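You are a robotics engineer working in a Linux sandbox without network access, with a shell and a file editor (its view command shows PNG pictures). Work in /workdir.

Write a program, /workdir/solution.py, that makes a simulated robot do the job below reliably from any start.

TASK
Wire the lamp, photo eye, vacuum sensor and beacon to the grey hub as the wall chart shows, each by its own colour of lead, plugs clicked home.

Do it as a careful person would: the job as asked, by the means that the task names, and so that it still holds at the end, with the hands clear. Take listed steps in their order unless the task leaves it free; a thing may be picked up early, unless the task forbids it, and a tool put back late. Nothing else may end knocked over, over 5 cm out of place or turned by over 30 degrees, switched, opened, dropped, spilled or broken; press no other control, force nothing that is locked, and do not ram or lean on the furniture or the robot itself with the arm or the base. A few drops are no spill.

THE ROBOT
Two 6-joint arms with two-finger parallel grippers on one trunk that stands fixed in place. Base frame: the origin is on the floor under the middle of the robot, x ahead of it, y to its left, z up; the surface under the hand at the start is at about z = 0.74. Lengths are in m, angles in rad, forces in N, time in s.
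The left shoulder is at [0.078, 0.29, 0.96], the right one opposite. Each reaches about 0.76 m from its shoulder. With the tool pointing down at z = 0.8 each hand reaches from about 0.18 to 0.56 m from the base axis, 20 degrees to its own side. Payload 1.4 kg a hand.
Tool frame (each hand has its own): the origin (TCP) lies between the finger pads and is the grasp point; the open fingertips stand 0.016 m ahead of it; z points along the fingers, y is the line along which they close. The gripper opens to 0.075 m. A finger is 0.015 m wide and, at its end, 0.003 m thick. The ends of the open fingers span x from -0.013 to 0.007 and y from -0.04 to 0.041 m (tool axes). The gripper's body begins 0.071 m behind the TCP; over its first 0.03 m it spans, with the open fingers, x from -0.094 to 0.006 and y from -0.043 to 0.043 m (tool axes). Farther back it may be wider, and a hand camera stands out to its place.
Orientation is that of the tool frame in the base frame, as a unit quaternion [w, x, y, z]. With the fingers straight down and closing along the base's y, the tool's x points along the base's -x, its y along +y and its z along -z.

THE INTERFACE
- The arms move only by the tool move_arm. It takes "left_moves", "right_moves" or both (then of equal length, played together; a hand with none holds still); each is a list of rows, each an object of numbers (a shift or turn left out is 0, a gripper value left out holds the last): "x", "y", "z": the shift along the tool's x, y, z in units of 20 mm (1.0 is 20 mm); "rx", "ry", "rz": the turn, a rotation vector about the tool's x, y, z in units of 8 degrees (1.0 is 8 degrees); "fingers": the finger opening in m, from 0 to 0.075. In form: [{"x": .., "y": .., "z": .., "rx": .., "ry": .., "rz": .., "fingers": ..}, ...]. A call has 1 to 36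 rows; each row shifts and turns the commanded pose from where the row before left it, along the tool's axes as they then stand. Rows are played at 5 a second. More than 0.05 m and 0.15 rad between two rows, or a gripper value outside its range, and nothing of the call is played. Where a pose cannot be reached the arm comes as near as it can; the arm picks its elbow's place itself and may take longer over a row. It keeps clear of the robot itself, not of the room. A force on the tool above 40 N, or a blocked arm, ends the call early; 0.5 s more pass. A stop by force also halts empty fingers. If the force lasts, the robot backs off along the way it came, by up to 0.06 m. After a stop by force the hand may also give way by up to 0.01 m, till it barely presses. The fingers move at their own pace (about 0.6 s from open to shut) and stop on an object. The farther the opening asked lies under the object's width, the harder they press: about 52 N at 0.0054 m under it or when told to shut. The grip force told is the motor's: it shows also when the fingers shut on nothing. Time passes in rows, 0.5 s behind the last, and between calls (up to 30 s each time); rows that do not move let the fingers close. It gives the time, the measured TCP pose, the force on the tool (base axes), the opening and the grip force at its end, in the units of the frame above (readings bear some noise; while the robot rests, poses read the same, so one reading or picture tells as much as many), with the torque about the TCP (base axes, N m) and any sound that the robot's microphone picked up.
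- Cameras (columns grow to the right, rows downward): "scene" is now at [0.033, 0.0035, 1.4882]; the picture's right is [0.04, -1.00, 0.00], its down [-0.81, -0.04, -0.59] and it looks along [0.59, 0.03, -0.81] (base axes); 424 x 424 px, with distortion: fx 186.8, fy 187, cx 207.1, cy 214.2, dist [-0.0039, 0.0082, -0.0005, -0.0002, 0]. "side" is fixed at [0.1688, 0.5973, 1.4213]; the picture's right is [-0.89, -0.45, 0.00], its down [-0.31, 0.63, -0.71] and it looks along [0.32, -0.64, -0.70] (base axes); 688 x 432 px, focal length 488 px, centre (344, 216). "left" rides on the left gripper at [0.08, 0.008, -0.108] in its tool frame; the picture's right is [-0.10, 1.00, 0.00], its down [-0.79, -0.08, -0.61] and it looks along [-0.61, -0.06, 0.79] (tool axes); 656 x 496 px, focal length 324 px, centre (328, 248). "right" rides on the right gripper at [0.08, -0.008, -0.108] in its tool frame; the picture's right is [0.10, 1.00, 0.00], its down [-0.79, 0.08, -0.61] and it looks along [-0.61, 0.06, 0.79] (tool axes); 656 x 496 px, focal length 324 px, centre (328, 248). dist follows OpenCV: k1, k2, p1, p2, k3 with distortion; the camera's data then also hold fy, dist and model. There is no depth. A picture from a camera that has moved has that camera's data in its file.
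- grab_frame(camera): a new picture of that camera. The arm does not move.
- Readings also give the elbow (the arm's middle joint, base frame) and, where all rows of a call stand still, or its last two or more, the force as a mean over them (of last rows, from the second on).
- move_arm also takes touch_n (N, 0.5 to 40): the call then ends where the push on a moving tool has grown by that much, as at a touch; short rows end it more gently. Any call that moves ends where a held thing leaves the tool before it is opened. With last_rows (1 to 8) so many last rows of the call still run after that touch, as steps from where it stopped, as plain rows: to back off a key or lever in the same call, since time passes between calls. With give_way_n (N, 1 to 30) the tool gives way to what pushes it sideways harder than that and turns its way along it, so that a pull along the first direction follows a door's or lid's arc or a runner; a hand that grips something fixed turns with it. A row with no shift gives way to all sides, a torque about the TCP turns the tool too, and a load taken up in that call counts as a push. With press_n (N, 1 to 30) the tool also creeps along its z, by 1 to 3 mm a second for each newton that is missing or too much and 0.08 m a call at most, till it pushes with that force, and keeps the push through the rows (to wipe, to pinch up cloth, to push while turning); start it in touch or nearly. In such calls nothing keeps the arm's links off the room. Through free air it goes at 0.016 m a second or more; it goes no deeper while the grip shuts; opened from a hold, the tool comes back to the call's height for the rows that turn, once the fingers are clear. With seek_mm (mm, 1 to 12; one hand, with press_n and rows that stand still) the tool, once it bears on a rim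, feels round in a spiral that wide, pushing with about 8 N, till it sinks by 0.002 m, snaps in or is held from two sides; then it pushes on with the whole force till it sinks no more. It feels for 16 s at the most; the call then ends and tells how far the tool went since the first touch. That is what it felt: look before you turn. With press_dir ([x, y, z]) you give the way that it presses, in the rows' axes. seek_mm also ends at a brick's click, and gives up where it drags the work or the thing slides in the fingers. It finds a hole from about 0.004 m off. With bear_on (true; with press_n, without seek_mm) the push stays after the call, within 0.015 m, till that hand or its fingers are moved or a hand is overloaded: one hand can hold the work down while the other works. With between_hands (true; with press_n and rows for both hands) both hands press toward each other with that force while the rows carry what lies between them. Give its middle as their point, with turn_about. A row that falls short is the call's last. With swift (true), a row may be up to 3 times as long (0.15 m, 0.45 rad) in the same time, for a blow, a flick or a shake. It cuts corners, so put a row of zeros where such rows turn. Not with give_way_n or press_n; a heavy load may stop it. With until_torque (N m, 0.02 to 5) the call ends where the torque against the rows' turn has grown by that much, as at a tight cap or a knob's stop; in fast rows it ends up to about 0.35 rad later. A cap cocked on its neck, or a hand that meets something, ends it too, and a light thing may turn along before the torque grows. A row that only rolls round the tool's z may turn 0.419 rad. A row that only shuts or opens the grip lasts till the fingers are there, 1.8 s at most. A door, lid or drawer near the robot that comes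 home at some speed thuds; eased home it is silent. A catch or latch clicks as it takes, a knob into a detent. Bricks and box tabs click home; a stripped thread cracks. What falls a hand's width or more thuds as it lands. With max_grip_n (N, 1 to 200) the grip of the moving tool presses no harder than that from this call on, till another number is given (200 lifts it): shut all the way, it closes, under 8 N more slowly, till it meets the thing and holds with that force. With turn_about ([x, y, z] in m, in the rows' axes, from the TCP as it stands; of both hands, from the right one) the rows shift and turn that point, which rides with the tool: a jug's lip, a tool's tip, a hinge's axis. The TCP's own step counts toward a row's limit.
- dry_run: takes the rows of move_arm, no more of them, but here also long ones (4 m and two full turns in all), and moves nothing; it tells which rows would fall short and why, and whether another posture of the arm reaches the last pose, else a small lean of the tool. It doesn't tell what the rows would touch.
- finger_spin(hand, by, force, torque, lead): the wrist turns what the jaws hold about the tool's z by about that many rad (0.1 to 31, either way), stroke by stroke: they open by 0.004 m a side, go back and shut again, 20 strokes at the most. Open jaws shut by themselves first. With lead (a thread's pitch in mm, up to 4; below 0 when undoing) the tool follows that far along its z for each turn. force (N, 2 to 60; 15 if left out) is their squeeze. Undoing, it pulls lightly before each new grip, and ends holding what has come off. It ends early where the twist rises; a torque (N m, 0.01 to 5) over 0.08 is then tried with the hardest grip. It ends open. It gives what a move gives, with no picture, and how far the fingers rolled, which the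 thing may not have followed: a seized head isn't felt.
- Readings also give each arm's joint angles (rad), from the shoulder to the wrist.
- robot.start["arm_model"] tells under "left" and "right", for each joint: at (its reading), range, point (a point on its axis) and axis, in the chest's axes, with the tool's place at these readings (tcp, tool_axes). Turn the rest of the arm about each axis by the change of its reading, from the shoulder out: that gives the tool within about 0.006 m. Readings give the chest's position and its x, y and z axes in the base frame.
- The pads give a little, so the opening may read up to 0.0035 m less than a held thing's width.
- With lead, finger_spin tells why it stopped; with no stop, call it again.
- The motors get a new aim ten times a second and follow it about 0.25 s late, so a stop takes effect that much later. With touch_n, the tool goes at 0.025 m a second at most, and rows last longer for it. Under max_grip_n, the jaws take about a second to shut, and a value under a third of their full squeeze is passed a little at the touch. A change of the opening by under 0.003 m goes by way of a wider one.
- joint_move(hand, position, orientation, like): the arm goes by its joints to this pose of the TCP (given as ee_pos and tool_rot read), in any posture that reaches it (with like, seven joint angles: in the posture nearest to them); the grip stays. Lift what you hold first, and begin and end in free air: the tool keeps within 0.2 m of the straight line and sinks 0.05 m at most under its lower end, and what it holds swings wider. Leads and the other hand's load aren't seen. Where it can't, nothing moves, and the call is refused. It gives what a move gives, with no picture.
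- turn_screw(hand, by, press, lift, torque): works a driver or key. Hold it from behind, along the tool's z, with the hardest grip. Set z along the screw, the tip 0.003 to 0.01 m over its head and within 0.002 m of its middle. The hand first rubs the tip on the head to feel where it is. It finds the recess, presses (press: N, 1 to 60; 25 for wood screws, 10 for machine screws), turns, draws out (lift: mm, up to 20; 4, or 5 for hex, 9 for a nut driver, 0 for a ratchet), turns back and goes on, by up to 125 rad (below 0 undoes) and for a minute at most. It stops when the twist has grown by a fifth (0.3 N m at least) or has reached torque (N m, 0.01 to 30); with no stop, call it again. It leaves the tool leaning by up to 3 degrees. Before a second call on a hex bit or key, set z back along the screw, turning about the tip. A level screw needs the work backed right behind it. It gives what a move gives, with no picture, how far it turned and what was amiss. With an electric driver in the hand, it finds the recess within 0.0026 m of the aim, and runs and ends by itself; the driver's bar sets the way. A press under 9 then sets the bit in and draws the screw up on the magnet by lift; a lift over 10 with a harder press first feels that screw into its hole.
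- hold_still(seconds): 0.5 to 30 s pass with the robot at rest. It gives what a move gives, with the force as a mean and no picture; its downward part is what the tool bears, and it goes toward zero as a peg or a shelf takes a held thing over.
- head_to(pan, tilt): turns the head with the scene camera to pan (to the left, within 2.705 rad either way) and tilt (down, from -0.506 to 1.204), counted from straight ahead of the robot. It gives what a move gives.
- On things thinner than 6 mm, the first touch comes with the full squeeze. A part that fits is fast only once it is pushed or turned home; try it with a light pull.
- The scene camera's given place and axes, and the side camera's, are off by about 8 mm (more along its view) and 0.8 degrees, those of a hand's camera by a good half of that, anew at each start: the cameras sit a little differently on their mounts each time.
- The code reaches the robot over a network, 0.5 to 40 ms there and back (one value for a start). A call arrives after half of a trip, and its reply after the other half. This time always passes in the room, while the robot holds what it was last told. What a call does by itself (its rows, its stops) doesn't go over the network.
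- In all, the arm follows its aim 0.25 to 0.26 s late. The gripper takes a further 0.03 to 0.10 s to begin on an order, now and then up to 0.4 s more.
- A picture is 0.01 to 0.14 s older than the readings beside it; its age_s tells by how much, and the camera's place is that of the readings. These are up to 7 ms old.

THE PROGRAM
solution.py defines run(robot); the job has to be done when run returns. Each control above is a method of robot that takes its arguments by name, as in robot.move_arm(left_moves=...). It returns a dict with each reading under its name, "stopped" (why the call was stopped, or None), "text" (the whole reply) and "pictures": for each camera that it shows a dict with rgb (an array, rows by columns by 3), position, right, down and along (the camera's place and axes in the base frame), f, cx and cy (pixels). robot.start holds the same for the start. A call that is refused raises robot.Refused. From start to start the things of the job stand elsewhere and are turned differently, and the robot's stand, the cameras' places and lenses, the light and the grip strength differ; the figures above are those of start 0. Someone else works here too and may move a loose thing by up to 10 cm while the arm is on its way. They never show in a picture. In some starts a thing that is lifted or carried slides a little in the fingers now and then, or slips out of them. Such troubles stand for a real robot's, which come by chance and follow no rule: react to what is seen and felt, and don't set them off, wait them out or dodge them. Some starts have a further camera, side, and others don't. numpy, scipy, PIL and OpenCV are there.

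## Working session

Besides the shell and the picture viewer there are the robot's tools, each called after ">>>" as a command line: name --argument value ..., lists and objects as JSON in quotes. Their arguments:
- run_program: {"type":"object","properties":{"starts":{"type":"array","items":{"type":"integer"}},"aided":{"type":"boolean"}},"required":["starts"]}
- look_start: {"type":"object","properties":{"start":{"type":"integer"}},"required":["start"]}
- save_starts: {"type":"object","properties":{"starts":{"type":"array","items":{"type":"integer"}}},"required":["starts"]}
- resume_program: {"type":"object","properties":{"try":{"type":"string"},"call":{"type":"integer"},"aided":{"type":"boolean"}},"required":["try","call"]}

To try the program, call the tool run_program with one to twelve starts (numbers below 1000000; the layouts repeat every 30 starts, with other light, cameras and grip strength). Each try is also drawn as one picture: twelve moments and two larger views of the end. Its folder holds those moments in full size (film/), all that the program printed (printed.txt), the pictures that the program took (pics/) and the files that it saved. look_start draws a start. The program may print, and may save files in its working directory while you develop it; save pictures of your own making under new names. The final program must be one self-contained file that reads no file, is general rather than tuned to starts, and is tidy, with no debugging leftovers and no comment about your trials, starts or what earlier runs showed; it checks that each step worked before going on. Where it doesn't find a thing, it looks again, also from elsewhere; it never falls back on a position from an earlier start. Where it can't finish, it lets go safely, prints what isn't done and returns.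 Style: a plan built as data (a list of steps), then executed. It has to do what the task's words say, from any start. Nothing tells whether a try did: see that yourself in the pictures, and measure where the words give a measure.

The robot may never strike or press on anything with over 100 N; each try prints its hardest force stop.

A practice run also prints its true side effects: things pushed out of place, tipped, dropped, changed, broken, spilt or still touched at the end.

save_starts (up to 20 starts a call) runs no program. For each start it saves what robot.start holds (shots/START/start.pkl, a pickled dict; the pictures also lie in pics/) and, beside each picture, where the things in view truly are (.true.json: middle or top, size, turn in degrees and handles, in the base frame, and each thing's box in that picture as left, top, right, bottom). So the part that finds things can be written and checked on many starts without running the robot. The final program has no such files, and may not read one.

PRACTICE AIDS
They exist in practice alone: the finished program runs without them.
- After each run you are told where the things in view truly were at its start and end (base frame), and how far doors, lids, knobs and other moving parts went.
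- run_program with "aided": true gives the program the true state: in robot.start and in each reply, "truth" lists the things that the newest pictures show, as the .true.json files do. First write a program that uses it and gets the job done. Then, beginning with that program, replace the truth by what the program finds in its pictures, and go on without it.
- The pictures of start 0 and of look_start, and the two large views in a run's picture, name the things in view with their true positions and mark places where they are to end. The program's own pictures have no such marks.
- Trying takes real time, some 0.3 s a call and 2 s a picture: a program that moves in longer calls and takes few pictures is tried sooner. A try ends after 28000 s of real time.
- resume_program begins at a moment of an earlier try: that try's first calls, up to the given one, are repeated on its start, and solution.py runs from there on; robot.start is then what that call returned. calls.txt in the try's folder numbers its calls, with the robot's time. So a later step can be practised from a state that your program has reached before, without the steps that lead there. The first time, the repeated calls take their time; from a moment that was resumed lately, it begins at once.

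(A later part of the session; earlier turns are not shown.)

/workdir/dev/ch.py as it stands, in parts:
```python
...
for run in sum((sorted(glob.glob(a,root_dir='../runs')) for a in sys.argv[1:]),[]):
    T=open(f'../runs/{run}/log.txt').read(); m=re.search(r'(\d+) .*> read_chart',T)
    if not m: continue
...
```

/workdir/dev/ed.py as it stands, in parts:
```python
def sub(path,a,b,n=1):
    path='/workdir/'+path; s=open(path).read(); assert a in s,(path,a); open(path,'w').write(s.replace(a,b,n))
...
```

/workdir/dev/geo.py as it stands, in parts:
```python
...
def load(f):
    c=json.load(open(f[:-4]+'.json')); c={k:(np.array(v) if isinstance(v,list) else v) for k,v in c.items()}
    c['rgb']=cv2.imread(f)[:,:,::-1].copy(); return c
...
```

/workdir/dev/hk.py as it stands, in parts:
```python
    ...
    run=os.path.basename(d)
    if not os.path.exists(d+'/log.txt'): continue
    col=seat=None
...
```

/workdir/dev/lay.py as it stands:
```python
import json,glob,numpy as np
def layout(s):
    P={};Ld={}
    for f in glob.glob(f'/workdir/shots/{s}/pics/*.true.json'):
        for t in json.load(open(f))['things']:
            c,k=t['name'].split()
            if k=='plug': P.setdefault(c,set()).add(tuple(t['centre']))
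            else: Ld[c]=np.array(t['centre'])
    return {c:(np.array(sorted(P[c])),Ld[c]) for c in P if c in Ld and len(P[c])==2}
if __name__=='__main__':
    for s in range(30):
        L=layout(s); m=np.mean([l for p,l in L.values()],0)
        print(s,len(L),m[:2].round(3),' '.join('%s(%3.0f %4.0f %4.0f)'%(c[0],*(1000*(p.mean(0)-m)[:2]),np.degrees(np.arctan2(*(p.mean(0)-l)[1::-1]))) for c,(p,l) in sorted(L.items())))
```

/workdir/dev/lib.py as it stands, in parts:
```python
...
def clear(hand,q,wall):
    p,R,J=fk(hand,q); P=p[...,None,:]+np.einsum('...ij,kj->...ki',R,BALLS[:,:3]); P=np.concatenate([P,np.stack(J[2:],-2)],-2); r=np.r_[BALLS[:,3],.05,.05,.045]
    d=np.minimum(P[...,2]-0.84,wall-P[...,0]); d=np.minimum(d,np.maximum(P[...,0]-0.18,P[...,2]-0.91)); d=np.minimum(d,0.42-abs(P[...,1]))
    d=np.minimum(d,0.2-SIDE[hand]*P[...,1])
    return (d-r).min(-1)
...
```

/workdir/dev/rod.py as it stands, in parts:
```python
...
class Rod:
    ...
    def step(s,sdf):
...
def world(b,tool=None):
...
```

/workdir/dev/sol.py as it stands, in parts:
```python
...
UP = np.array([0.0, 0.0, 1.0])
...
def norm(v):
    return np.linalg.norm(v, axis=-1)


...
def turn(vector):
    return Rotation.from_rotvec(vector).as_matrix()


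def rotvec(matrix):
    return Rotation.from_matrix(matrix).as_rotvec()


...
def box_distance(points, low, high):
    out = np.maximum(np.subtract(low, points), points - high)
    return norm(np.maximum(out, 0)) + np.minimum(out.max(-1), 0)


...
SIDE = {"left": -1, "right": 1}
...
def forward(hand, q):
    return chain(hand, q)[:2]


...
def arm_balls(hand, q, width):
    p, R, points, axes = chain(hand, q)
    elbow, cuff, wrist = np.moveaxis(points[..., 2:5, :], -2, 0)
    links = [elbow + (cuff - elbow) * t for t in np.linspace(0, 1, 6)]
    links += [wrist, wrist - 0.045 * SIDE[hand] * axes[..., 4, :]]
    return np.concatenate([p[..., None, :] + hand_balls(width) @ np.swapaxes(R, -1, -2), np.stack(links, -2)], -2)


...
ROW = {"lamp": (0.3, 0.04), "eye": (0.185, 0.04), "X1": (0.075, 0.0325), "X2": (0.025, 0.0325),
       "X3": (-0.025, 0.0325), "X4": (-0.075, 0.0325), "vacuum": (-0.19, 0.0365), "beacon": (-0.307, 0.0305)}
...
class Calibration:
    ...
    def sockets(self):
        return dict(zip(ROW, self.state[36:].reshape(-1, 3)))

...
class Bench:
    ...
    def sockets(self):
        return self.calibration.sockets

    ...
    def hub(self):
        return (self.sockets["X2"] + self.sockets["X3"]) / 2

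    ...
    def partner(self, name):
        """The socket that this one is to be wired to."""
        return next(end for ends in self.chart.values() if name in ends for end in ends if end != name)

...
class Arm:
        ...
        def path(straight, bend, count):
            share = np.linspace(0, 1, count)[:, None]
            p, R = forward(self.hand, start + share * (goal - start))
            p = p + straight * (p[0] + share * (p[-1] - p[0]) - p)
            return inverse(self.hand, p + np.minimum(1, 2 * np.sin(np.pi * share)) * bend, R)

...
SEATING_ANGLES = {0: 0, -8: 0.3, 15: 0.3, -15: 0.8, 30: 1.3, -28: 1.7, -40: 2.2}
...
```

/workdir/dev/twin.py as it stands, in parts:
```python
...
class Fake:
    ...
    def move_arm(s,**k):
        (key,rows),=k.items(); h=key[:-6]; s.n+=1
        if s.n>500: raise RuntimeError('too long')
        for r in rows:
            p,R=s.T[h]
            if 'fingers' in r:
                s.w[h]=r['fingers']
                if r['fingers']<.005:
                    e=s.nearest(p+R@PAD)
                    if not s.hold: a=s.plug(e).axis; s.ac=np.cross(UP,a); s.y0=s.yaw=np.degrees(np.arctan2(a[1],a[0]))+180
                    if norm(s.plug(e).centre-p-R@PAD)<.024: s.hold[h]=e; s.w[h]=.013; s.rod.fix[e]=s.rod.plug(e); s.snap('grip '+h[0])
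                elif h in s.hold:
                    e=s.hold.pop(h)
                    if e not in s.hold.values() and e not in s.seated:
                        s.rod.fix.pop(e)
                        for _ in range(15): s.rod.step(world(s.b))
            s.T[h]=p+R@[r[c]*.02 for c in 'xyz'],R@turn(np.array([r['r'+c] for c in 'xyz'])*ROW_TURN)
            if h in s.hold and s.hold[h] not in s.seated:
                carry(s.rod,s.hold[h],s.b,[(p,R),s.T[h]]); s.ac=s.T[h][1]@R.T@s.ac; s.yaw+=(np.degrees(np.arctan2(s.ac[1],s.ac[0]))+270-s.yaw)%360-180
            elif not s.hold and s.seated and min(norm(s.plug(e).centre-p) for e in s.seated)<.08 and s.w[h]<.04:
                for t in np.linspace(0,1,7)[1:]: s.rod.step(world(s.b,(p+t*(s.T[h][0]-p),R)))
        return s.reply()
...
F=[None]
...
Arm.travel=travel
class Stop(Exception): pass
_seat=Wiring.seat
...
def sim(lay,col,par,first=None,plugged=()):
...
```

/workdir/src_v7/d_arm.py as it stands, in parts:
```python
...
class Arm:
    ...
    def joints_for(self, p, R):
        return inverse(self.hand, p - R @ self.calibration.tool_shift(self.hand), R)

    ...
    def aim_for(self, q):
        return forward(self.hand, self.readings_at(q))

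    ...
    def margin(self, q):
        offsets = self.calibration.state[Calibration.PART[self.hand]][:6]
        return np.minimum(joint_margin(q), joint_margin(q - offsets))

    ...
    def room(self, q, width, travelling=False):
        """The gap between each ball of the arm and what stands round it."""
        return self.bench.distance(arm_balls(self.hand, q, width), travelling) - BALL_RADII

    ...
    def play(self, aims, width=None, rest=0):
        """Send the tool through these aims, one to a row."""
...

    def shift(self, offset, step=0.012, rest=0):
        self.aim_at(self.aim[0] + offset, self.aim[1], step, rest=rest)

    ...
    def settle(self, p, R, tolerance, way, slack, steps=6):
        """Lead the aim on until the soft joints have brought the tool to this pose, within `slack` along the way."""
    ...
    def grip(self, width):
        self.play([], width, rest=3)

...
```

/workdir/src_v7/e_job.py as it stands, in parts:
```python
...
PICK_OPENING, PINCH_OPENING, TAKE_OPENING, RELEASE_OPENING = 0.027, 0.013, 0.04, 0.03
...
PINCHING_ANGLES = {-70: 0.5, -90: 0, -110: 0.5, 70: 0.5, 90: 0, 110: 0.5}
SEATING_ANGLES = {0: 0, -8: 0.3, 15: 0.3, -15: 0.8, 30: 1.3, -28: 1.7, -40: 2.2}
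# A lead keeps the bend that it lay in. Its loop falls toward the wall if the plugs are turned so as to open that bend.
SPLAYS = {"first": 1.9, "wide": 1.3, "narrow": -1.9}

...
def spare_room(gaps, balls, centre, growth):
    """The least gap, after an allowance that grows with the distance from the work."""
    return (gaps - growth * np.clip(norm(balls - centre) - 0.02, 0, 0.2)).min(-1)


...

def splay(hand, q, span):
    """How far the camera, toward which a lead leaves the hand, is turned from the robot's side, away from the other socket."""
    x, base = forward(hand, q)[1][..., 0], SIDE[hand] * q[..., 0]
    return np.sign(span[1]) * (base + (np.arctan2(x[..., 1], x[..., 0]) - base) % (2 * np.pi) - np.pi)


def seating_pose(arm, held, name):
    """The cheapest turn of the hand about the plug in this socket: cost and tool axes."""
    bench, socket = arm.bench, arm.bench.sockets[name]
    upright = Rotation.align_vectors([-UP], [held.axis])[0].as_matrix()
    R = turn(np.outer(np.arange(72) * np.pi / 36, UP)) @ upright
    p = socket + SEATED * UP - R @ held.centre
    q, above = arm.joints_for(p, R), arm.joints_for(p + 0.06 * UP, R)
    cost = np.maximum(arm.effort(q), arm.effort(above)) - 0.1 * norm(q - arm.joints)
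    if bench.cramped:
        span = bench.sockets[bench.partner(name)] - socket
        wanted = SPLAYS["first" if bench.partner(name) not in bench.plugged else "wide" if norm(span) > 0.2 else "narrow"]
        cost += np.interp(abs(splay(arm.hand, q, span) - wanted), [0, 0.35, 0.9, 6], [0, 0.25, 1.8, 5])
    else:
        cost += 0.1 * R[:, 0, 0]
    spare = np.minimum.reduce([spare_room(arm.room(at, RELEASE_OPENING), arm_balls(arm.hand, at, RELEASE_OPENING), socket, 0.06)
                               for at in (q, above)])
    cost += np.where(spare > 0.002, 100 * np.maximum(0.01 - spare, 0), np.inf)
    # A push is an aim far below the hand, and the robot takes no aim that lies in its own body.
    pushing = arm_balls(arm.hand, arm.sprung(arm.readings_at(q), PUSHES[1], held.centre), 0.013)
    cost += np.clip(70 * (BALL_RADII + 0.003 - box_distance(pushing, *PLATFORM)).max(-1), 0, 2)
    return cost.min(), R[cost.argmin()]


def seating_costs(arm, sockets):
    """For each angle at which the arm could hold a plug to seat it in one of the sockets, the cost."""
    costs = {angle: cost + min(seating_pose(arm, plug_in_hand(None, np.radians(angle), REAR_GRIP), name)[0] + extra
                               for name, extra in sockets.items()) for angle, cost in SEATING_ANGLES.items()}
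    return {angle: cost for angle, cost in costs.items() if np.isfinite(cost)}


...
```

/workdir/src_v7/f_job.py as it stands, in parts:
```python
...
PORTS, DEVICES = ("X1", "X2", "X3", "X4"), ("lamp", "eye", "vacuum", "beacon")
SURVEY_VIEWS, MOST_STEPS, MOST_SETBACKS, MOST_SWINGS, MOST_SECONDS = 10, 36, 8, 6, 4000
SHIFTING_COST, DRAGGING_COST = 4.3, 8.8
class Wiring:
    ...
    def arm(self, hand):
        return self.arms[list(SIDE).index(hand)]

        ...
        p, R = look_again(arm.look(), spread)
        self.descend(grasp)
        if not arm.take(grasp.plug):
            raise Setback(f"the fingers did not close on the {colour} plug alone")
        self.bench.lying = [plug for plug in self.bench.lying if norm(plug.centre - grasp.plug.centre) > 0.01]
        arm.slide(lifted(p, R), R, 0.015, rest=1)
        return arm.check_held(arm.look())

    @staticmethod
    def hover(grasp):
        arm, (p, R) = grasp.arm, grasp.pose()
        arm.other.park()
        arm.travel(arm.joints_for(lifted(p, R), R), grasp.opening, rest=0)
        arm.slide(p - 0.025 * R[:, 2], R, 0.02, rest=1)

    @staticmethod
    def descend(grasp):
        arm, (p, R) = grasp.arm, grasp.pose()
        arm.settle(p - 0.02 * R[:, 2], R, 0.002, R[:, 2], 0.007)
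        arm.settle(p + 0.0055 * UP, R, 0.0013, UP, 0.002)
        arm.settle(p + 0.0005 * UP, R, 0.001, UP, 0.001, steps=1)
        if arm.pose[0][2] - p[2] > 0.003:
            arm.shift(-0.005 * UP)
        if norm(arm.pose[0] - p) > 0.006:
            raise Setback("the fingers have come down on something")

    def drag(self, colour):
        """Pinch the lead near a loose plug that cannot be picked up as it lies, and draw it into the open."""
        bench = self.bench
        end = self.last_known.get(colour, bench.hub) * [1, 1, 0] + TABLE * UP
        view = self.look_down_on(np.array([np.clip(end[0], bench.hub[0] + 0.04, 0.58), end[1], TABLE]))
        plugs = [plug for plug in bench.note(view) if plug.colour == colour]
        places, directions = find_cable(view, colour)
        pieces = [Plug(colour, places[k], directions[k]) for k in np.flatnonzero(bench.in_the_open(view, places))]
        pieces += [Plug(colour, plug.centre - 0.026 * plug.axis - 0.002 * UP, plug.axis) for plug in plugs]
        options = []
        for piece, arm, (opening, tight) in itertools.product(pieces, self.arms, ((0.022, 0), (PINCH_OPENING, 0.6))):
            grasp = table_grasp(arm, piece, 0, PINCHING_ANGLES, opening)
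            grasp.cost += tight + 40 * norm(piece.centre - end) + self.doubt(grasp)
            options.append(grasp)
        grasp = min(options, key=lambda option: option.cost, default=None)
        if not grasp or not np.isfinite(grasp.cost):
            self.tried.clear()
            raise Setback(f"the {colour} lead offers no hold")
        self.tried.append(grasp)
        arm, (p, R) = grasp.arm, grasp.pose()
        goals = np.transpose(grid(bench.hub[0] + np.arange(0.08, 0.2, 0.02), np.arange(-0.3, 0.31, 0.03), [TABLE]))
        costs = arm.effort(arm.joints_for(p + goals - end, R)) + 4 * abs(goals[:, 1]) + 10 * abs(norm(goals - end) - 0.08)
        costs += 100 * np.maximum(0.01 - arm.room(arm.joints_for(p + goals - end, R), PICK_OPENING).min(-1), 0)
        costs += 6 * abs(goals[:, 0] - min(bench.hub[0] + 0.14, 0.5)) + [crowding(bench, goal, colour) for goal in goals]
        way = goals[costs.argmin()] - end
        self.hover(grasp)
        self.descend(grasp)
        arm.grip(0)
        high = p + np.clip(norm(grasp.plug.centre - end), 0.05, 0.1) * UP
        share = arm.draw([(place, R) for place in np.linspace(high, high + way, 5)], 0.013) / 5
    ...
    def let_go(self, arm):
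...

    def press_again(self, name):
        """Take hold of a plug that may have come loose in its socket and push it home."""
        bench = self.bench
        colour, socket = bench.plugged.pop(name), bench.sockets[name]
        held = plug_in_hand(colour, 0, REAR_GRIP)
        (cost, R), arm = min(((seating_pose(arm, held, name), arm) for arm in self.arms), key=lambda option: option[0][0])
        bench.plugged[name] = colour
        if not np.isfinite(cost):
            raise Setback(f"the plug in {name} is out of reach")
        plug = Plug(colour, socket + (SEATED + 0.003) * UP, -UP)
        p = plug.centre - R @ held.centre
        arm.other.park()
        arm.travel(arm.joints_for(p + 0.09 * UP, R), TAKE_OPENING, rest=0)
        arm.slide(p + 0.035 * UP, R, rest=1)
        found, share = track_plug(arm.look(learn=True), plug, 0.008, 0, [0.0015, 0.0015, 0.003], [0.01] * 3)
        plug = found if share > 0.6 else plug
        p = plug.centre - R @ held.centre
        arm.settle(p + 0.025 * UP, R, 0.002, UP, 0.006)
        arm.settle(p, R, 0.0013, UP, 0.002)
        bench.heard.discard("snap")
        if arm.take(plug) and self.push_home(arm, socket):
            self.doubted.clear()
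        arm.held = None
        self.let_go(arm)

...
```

```bash
cd /workdir/dev; cat > tw2.py <<'EOT'
import twin,copy
from twin import *
del sol.SEATING_ANGLES[30]
def state(a):
    fn='/tmp/end_%d_%s_%d.pkl'%a
    if not os.path.exists(fn):
        r=sim(*a); f=F[0]; f.snaps=[]; pickle.dump((f,r.text,r.done),open(fn,'wb'))
    return pickle.load(open(fn,'rb'))
def twist(f,rod,e,deg):
    name=f.seated[e]; sg=np.sign(ROW[f.b.partner(name)][0]-ROW[name][0]); c,R=rod.fix[e]
    for t in np.arange(4,deg+1,4): rod.fix[e]=(c,turn([0,0,sg*np.radians(t)])@R); rod.step(world(f.b))
    for _ in range(25): rod.step(world(f.b))
def meas(f,rod):
    P=rod.SUB@rod.P; Q=rod.P; gap=box_distance(P,[-.3,-.445,.785],[.158,.445,.85]).min()
    return '%3.0f/%2.0f%s'%(100*(Q[len(Q)//2,0]-f.b.hub[0]),100*(f.b.hub[0]-P[:,0].min()),'*' if gap<.005 else ' ')
def one(a):
    f,text,done=state(a)
    if not done: return text[:100]
    first,second=f.seated; out=[]
    for mode in ([second]*6,[second,first]*3):
        rod=copy.deepcopy(f.rod); o=[meas(f,rod)]*(not out)
        for e in mode: twist(f,rod,e,60); o.append(meas(f,rod))
        out.append(''.join(o))
    return '%2d %s x%.2f %-6s S%4.0f '%(a[0],a[1][0],f.b.hub[0],f.seated[second],f.S)+' || '.join(out)
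if __name__=='__main__':
    from multiprocessing import Pool
    with Pool(2) as p:
        for t in p.imap(one,[(l,c,i%4) for c in sys.argv[1:] for i,l in enumerate(LAY[:10])]): print(t)
EOT
time python3 tw2.py yellow blue red green
```

```text
 1 y x0.22 eye    S  55   9/ 0  13/ 0  11/ 0   8/ 0   4/ 0   2/ 2  -2/ 4  ||  13/ 0  11/ 0   8/ 0   4/ 0  -1/ 2  -6/ 7*
11 y x0.21 eye    S  35 -14/14*-15/15*-16/16*-16/16*-16/16*-16/16*-16/16* || -15/15*-15/15*-15/15*-15/15*-16/16*-16/16*
17 y x0.22 eye    S  65   9/ 0  12/ 0  11/ 0   8/ 0   4/ 1   4/ 3   4/ 4  ||  12/ 0  12/ 0   9/ 0   6/ 0   4/ 1  -1/ 3 
29 y x0.22 eye    S  23  -4/ 6  -8/ 9 -13/13 -14/14 -15/15 -15/15*-14/14* ||  -8/ 9 -13/13 -15/15 -15/15*-15/15*-15/15*
 7 y x0.23 eye    S  25   6/ 0  12/ 0  12/ 0   9/ 0   6/ 0   2/ 1  -0/ 3  ||  12/ 0  12/ 0   9/ 0   5/ 0   0/ 1  -5/ 5 
 3 y x0.23 eye    S -68  13/ 0  11/ 0   9/ 0   8/ 0   7/ 0   7/ 0   6/ 0  ||  11/ 0  11/ 0   9/ 0   9/ 0   9/ 0   8/ 0 
26 y x0.26 eye    S  -0  12/ 0  14/ 0  12/ 0   9/ 0   5/ 0   5/ 2   5/ 3  ||  14/ 0  14/ 0  11/ 0   9/ 0   8/ 0   6/ 1 
 4 y x0.27 eye    S  77  12/ 0  10/ 0   8/ 0   6/ 0   3/ 0  -1/ 2  -9/ 9  ||  10/ 0   9/ 0   7/ 0   3/ 0  -3/ 4  -9/ 9 
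21 y x0.23 eye    S  34  13/ 0  12/ 0  10/ 0   8/ 0   4/ 0   3/ 2  -0/ 3  ||  12/ 0  12/ 0   9/ 0   5/ 0   1/ 1  -5/ 6 
 6 y x0.24 eye    S -28   4/ 0  13/ 0  12/ 0   9/ 0   8/ 0   8/ 0   7/ 0  ||  13/ 0  12/ 0  10/ 0   9/ 0   9/ 0   8/ 0 
 1 b x0.22 X4     S   0   1/ 0   0/ 2   0/ 2   2/ 0   6/-0  15/-0  12/-0  ||   0/ 2   1/ 1   2/ 1   9/ 0  13/-0   9/-0 
11 b x0.21 X4     S  -5  12/ 0  10/ 0   9/ 0   8/ 0   7/ 0   7/ 0   6/ 1  ||  10/ 0  10/ 0   9/ 0   9/ 0   8/ 0   7/ 0 
17 b x0.22 X4     S  -0  13/ 0  11/ 0   8/ 0   5/ 0   5/ 1   5/ 2   4/ 3  ||  11/ 0  12/ 0   9/ 0   7/ 0   6/ 1   4/ 1 
29 b x0.22 X4     S   5  14/ 0  14/ 0  13/-0  13/ 0  13/ 0  12/ 0  10/ 0  ||  14/ 0  13/ 0  13/-0  11/ 0  10/ 0   8/ 0 
 7 b x0.23 X4     S  -8  13/ 0  12/ 0  10/ 0   7/ 0   5/ 0   3/ 1   2/ 2  ||  12/ 0  12/ 0   9/ 0   7/ 0   3/ 0  -3/ 4 
 3 b x0.23 X4     S  16  13/ 0  11/ 0   9/ 0   9/ 0   8/ 0   7/ 0   7/ 1  ||  11/ 0  10/ 0  10/ 0  10/ 0   9/ 0   8/ 0 
26 b x0.26 X4     S  23  13/ 0  11/ 0   8/ 0   5/ 1   5/ 1   5/ 2   5/ 3  ||  11/ 0  11/ 0   8/ 0   7/ 0   6/ 1   3/ 2 
 4 b x0.27 X4     S  -8  13/ 0  11/ 0   9/ 0   8/ 0   6/ 0   3/ 0   2/ 1  ||  11/ 0  11/ 0   9/ 0   7/ 0   4/ 0  -1/ 1 
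21 b x0.23 X4     S   3  14/ 0  12/ 0  10/ 0   7/ 0   4/ 0   3/ 1   3/ 2  ||  12/ 0  12/ 0   9/ 0   6/ 0   3/ 1  -3/ 4 
 6 b x0.24 X4     S  -3  12/ 0  10/ 0   9/ 0   8/ 0   8/ 0   7/ 0   7/ 1  ||  10/ 0  10/ 0   9/ 0   9/ 0   8/ 0   7/ 0 
 1 r x0.22 X2     S 180   3/ 2   1/ 1  -1/ 2  -4/ 5  -5/ 6* -6/ 6* -6/ 6* ||   1/ 1  -0/ 2  -2/ 2  -4/ 4  -6/ 6  -6/ 6*
11 r x0.21 X2     S 130   2/ 2   1/ 2   0/ 2  -1/ 3  -1/ 3  -2/ 4  -2/ 4  ||   1/ 2  -1/ 3  -2/ 4  -4/ 5* -4/ 5* -4/ 5*
17 r x0.22 X2     S 165   3/ 4   2/ 4   1/ 5   2/ 4   5/ 0   8/ 0   7/ 0  ||   2/ 4   1/ 5  -0/ 5  -2/ 6* -3/ 6  -4/ 6*
29 r x0.22 X2     S 163   2/ 1   1/ 1  -0/ 2  -2/ 3  -3/ 3  -6/ 6* -6/ 6* ||   1/ 1  -1/ 3  -2/ 4  -4/ 5  -5/ 6  -6/ 6*
 7 r x0.23 X2     S 171   3/ 1   2/ 1  -0/ 2  -3/ 4  -6/ 6* -7/ 7* -7/ 7* ||   2/ 1  -0/ 2  -2/ 2  -4/ 4  -5/ 5  -6/ 6 
 3 r x0.23 X2     S 163   3/ 0   2/ 1   2/ 1   2/ 2   2/ 2   2/ 2   2/ 2  ||   2/ 1   2/ 1   2/ 1   2/ 1   2/ 2   2/ 2 
26 r x0.26 X2     S 200   2/ 5   2/ 5   2/ 4   4/ 0   7/ 0   7/ 0   5/ 0  ||   2/ 5   0/ 6   0/ 5  -2/ 6  -0/ 4  -3/ 5 
 4 r x0.27 X2     S 173   2/ 1   1/ 1  -1/ 2  -2/ 3  -3/ 3  -4/ 4  -9/ 9  ||   1/ 1  -1/ 3  -2/ 4  -4/ 5  -5/ 6  -7/ 7 
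21 r x0.23 X2     S 163   4/ 1   2/ 1   0/ 0  -2/ 4  -5/ 6  -7/ 7* -7/ 7* ||   2/ 1   0/ 2  -2/ 3  -4/ 4  -5/ 5  -6/ 6 
 6 r x0.24 X2     S 160   2/ 0   2/ 1   2/ 1   2/ 2   2/ 2   2/ 2   2/ 2  ||   2/ 1   2/ 1   2/ 1   2/ 1   2/ 2   2/ 2 
 1 g x0.22 beacon S 149   5/ 0   3/ 1   1/ 1  -1/ 3  -4/ 5  -6/ 6* -6/ 6* ||   3/ 1   1/ 1  -0/ 2  -3/ 4  -4/ 4  -5/ 5 
11 g x0.21 beacon S 129   3/ 2   2/ 2   2/ 2   2/ 2   2/ 2   1/ 2  -3/ 3  ||   2/ 2   2/ 2   2/ 2   2/ 2   2/ 2  -3/ 4 
17 g x0.22 beacon S 173   3/ 2   2/ 3   1/ 4   1/ 4   1/ 4   3/ 1   8/ 0  ||   2/ 3   1/ 3  -0/ 4  -3/ 5  -5/ 5  -6/ 6*
29 g x0.22 beacon S 157   3/ 1   2/ 1   1/ 2  -1/ 3  -2/ 3  -3/ 3  -6/ 6  ||   2/ 1   0/ 2  -1/ 3  -3/ 4  -4/ 5  -6/ 6 
 7 g x0.23 beacon S 209   3/ 1   1/ 1  -1/ 2  -4/ 5  -6/ 6* -7/ 7* -7/ 7* ||   1/ 1  -0/ 2  -2/ 2  -4/ 4  -5/ 5  -6/ 6 
 3 g x0.23 beacon S 139   2/ 1   2/ 2   2/ 2   1/ 2  -0/ 2  -2/ 3  -4/ 4  ||   2/ 2   2/ 2   1/ 2  -1/ 3  -3/ 5  -6/ 7*
26 g x0.26 beacon S 175   4/ 2   2/ 3   1/ 3  -1/ 2  -3/ 4  -7/ 7  -9/ 9  ||   2/ 3   1/ 3  -1/ 3  -4/ 5  -5/ 6  -7/ 7 
 4 g x0.27 beacon S 245   7/-0   6/-0   4/-0   2/ 0   0/ 1  -3/ 4  -4/ 5  ||   6/-0   4/-0   2/-0   1/ 1  -3/ 3  -5/ 6 
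21 green  p0 x 0.234 0l>X3     a -0  83>  78 c 85 S -78| apex  10 z  -2 near   0 gap  76 n127 drag;
 6 g x0.24 beacon S 123   3/ 1   3/ 1   2/ 1   2/ 2   2/ 2   2/ 2   2/ 2  ||   3/ 1   2/ 1   2/ 2   2/ 1   2/ 2   2/ 2 
real	1m52.464s
user	3m15.349s
sys	0m2.748s
```

```bash
cd /workdir/dev; grep -c "swing_away" ../runs/03[027]*/log.txt | tr '\n' ' ' | sed 's/..\/runs\///g; s/\/log.txt//g'; cat ed.py; cat > e.py <<'EOT'
from ed import *
sub('src/e_job.py','{0: 0, -8: 0.3, 15: 0.3, -15: 0.8, 30: 1.3, -28: 1.7, -40: 2.2}','{0: 0, -8: 0.3, 15: 0.6, -15: 0.8, -28: 1.7, -40: 2.2}')
sub('src/e_job.py','''def splay(hand, q, span):
    """How far the camera, toward which a lead leaves the hand, is turned from the robot's side, away from the other socket."""
    x, base = forward(hand, q)[1][..., 0], SIDE[hand] * q[..., 0]
    return np.sign(span[1]) * (base + (np.arctan2(x[..., 1], x[..., 0]) - base) % (2 * np.pi) - np.pi)
''','''def turn_wanted(arm, q, name):
    """How far the plug that the arm holds in this socket is still to be turned about the vertical.

    A lead leaves the hand toward the camera. Its splay counts from the robot's side, away from the other socket.
    """
    bench, partner = arm.bench, arm.bench.partner(name)
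    span = bench.sockets[partner] - bench.sockets[name]
    splay = SPLAYS["first" if partner not in bench.plugged else "wide" if norm(span) > 0.2 else "narrow"]
    x, base = forward(arm.hand, q)[1][..., 0], SIDE[arm.hand] * q[..., 0]
    return np.pi + np.sign(span[1]) * splay - base - (np.arctan2(x[..., 1], x[..., 0]) - base) % (2 * np.pi)
''')
sub('src/e_job.py','''        span = bench.sockets[bench.partner(name)] - socket
        wanted = SPLAYS["first" if bench.partner(name) not in bench.plugged else "wide" if norm(span) > 0.2 else "narrow"]
        cost += np.interp(abs(splay(arm.hand, q, span) - wanted), [0, 0.35, 0.9, 6], [0, 0.25, 1.8, 5])
''','''        cost += SPLAYS["cost"] * abs(turn_wanted(arm, q, name))
''')
sub('src/e_job.py','"narrow": -1.9}','"narrow": -1.9, "cost": 0.8, "least": 0.3}')
sub('src/e_job.py','''def seating_costs(arm, sockets):''','''def plan_stroke(arm, way):
    """Tool poses a tenth of a radian apart that turn the held plug about the vertical, and which is the present one."""
    p, R = arm.pose
    centre, turns = p + R @ arm.held.centre, turn(np.outer(way * np.arange(-8, 9) / 10, UP))
    places, axes = centre + turns @ (p - centre), turns @ R
    q = arm.joints_for(places, axes)
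    spare = spare_room(arm.room(q, RELEASE_OPENING), arm_balls(arm.hand, q, RELEASE_OPENING), centre, 0.06)
    free = (arm.margin(q) > 0.05) & (spare > min(0.002, spare[8] - 0.001))
    back, on = (np.cumprod(side).sum() for side in (free[7::-1], free[9:]))
    return list(zip(places, axes))[8 - back:9 + on], back


def seating_costs(arm, sockets):''')
sub('src/f_job.py','''                self.tried.clear()
                arm.held = None
                self.last_known.pop(colour, None)
                return self.let_go(arm)''','''                self.tried.clear()
                self.last_known.pop(colour, None)
                if bench.cramped and abs(angle := turn_wanted(arm, arm.joints, name)) > SPLAYS["least"]:
                    self.twist(arm, angle)
                arm.held = None
                return self.let_go(arm)''')
sub('src/f_job.py','''    def press_again(self, name):''','''    @staticmethod
    def twist(arm, angle):
        """Turn a plug in its socket, stroke by stroke."""
        poses, at = plan_stroke(arm, np.sign(angle))
        steps = round(10 * abs(angle))
        for stroke in range(MOST_STROKES):
            if stroke:
                start = max(0, at - min(steps, 8))
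                arm.grip(RELEASE_OPENING)
                arm.sweep(poses[start:at][::-1])
                arm.settle(*poses[start], 0.002, UP, 0.002, steps=3)
                arm.grip(0)
                at = start
            if ahead := poses[at + 1:at + 1 + steps]:
                arm.sweep(ahead)
            at, steps = at + len(ahead), steps - len(ahead)
            if steps < 2 or at < 2:
                break

    def press_again(self, name):''')
sub('src/f_job.py','MOST_SWINGS, MOST_SECONDS = 10, 36, 8, 6, 4000','MOST_STROKES, MOST_SWINGS, MOST_SECONDS = 10, 36, 8, 6, 6, 4000')
sub('src/d_arm.py','''    def shift(self, offset''','''    def sweep(self, poses):
        self.play([self.aim_for(self.joints_for(*pose)) for pose in poses])

    def shift(self, offset''')
sub('dev/twin.py','''            elif not s.hold and s.seated and''','''            elif h in s.hold:
                e=s.hold[h]; c,Q=s.rod.fix[e]; v=rotvec(s.T[h][1]@R.T)*UP; s.S+=np.degrees(v[2])*np.sign(ROW[s.b.partner(s.seated[e])][0]-ROW[s.seated[e]][0]); s.tw+=np.degrees(v[2])
                for t in (.5,1): s.rod.fix[e]=(c,turn(t*v)@Q); s.rod.step(world(s.b,(p,turn(t*v)@R)))
            elif not s.hold and s.seated and''')
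sub('dev/twin.py','''class Stop(''','''_tw=Wiring.twist
def tw(a,x): F[0].tw=0; _tw(a,x); F[0].log[-1]+=' T%+.0f/%.0f'%(F[0].tw,np.degrees(x))
Wiring.twist=staticmethod(tw)
class Stop(''')
EOT
python3 e.py; ./build.sh; time python3 twin.py "trial(SHORT,0)" | cut -c1-170
```

```text
030_start61:6 030_start70:0 032_start59:0 037_start32:0 037_start33:0 037_start37:0 037_start45:0 037_start49:0 037_start51:0 037_start53:0 037_start56:0 037_start64:0 037_start71:0 037_start77:0 037_start91:6 def sub(path,a,b,n=1):
    path='/workdir/'+path; s=open(path).read(); assert a in s,(path,a); open(path,'w').write(s.replace(a,b,n))
def between(path,a,b,new):
    path='/workdir/'+path; s=open(path).read(); i=s.index(a); j=s.index(b,i) if b else len(s); open(path,'w').write(s[:i]+new+s[j:])
 1 yellow p0 x 0.218 0l>X1     a -0 263> 220 c235 T+52/54 | 1l>eye    a -0 170> 223 c260 T+29/29 S  20| apex  13 z  10 near  -0 gap  60 n65 
11 yellow p1 x 0.211 1l>X1     a -0 290> 220 c235 T+52/54 | 0l>eye    a -0 241> 200 c245 T+46/44 S  26| apex -14 z   9 near -14 gap   2 n65 
17 yellow p2 x 0.220 0l>X1     a -0 257> 240 c240 T+52/49 | 1l>eye    a -0 204> 205 c265 T+23/24 S  64| apex  13 z  13 near  -0 gap  62 n65 
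29 yellow p3 x 0.224 0l>X1     a -1 269> 233 c240 T+52/49 | 1l>eye    a -0 199> 225 c270 T+17/19 S  42| apex  13 z   4 near  -0 gap  66 n65 
 7 yellow p0 x 0.226 0l>X1     a -0 270> 230 c245 T+46/44 | 1l>eye    a -0 174> 215 c275 S  61| apex  13 z   9 near  -0 gap  68 n59 
 3 yellow p1 x 0.231 0l>X1     a -0 271> 210 c255 T+34/34 | 1l>eye    a -0 143> 243 c280 S   1| apex  12 z  -0 near  -0 gap  72 n71 
26 yellow p2 x 0.260 0r>X1     a -0 272> 290 c290 | 1r>eye    a -0 242> 265 c265 T+17/24 S   8| apex  12 z  15 near  -0 gap 102 n54 
 4 yellow p3 x 0.269 0r>X1     a -0 261> 290 c290 | 1l>eye    a -0 157> 208 c260 T+29/29 S  53| apex  12 z   2 near  -0 gap 111 n58 
21 yellow p0 x 0.234 0r>X1     a 15 279> 280 c280 | 1l>eye    a -0 217> 241 c270 T+11/19 S  28| apex  13 z  11 near  -0 gap  76 n53 
 6 yellow p1 x 0.242 0l>X1     a -0 262> 215 c260 T+29/29 | 1l>eye    a -0 197> 253 c290 S  -9| apex  13 z   1 near  -0 gap  84 n59 
12 yellow p2 x 0.244 0r>X1     a 15 260> 290 c290 | 1l>eye    a -8 196> 262 c275 S  28| apex  13 z  11 near  -0 gap  85 n64 
 5 yellow p3 x 0.276 0r>X1     a -0 274> 290 c290 | 1l>eye    a -0 151> 215 c260 T+29/29 S  46| apex  14 z   4 near  -0 gap 118 n70 
 1 blue   p0 x 0.218 1r>vacuum a -0 290> 270 c270 T+11/19 | 0r>X4     a -0 247> 260 c260 T+29/29 S  -7| apex   6 z  21 near  -0 gap  61 n60 
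11 blue   p1 x 0.211 0r>vacuum a -8 257> 242 c250 T+40/39 | 1r>X4     a -8 238> 257 c250 T+40/39 S -15| apex  12 z  -1 near  -0 gap  53 n65 
17 blue   p2 x 0.220 0r>vacuum a -0 275> 270 c270 T+11/19 | 1r>X4     a -0 254> 265 c265 T+23/24 S  -6| apex  14 z   7 near  -0 gap  62 n60 
29 blue   p3 x 0.224 1r>vacuum a -0 269> 275 c275 | 0r>X4     a -0 251> 270 c270 T+11/19 S  -6| apex  14 z   7 near  -0 gap  66 n54 
 7 blue   p0 x 0.226 0r>vacuum a 15 251> 269 c285 | 1r>X4     a -0 235> 277 c270 T+11/19 S -19| apex  13 z  10 near  -0 gap  68 n54 
 3 blue   p1 x 0.231 0r>vacuum a -0 242> 275 c275 | 1r>X4     a -0 230> 296 c275 S -21| apex  12 z  -1 near  -0 gap  72 n53 
26 blue   p2 x 0.260 0r>vacuum a -0 257> 289 c290 | 1r>X4     a -0 251> 266 c290 S  23| apex  13 z   6 near  -0 gap 102 n53 
 4 blue   p3 x 0.269 0r>vacuum a 15 249> 266 c290 | 1r>X4     a -0 233> 289 c290 S -23| apex  13 z   4 near  -0 gap 111 n53 
21 blue   p0 x 0.234 0r>vacuum a -0 256> 285 c285 | 1r>X4     a -0 237> 267 c275 S  18| apex  13 z   8 near  -0 gap  76 n53 
 6 blue   p1 x 0.242 0r>vacuum a -0 257> 277 c285 | 1r>X4     a -0 242> 280 c280 S  -3| apex  12 z  -1 near  -0 gap  84 n65 
12 blue   p2 x 0.244 0r>vacuum a -0 273> 290 c290 | 1r>X4     a -0 250> 300 c285 S -10| apex  14 z   9 near  -0 gap  85 n53 
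 5 blue   p3 x 0.276 1r>vacuum a -0 291> 290 c290 | 0r>X4     a -0 254> 290 c290 S  -0| apex  14 z   7 near   0 gap 118 n53 
yellow 12 undone 0 side 1 touch 1 apex 11; blue 12 undone 0 side 0 touch 0 apex 13;
real	0m45.540s
user	1m26.845s
sys	0m1.610s
```

```bash
cd /workdir/dev; time python3 twin.py "
LAY=(1,11,17,29,7,3)
for k in (dict(),dict(first=2.3),dict(first=2.7),dict(first=2.3,narrow=-1.4),dict(first=2.7,narrow=-1.4),dict(first=2.3,narrow=-2.3)): trial(SHORT,2,4,**k)
" | cut -c1-170
```

```text
yellow 24 undone 1 side 2 touch 2 apex 10; blue 24 undone 0 side 1 touch 1 apex 11;
first=2.3 yellow 24 undone 1 side 2 touch 2 apex 10; blue 24 undone 0 side 0 touch 0 apex 12;
first=2.7 yellow 24 undone 0 side 2 touch 2 apex 10; blue 24 undone 1 side 0 touch 0 apex 13;
first=2.3 narrow=-1.4 yellow 24 undone 1 side 2 touch 2 apex 10; blue 24 undone 0 side 0 touch 0 apex 12;
first=2.7 narrow=-1.4 yellow 24 undone 0 side 2 touch 2 apex 10; blue 24 undone 1 side 0 touch 0 apex 12;
first=2.3 narrow=-2.3 yellow 24 undone 1 side 2 touch 2 apex 10; blue 24 undone 0 side 0 touch 0 apex 12;
real	8m22.170s
user	16m3.538s
sys	0m18.940s
```

```bash
cd /workdir/dev; python3 twin.py "plot(many([(11,'yellow',1),(11,'yellow',0)]),5)" | cut -c1-170
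```

```text
11 yellow p1 x 0.211 1l>X1     a -0 290> 220 c235 T+52/54 | 0l>eye    a -0 241> 200 c245 T+46/44 S  26| apex -14 z   9 near -14 gap   2 n65 
11 yellow p0 x 0.211 1l>X1     a -1 290> 220 c235 T+52/54 S 272| apex   7 z   6 near  -0 gap  53 n32 drag;
yellow 2 undone 1 side 1 touch 1 apex -14;
```

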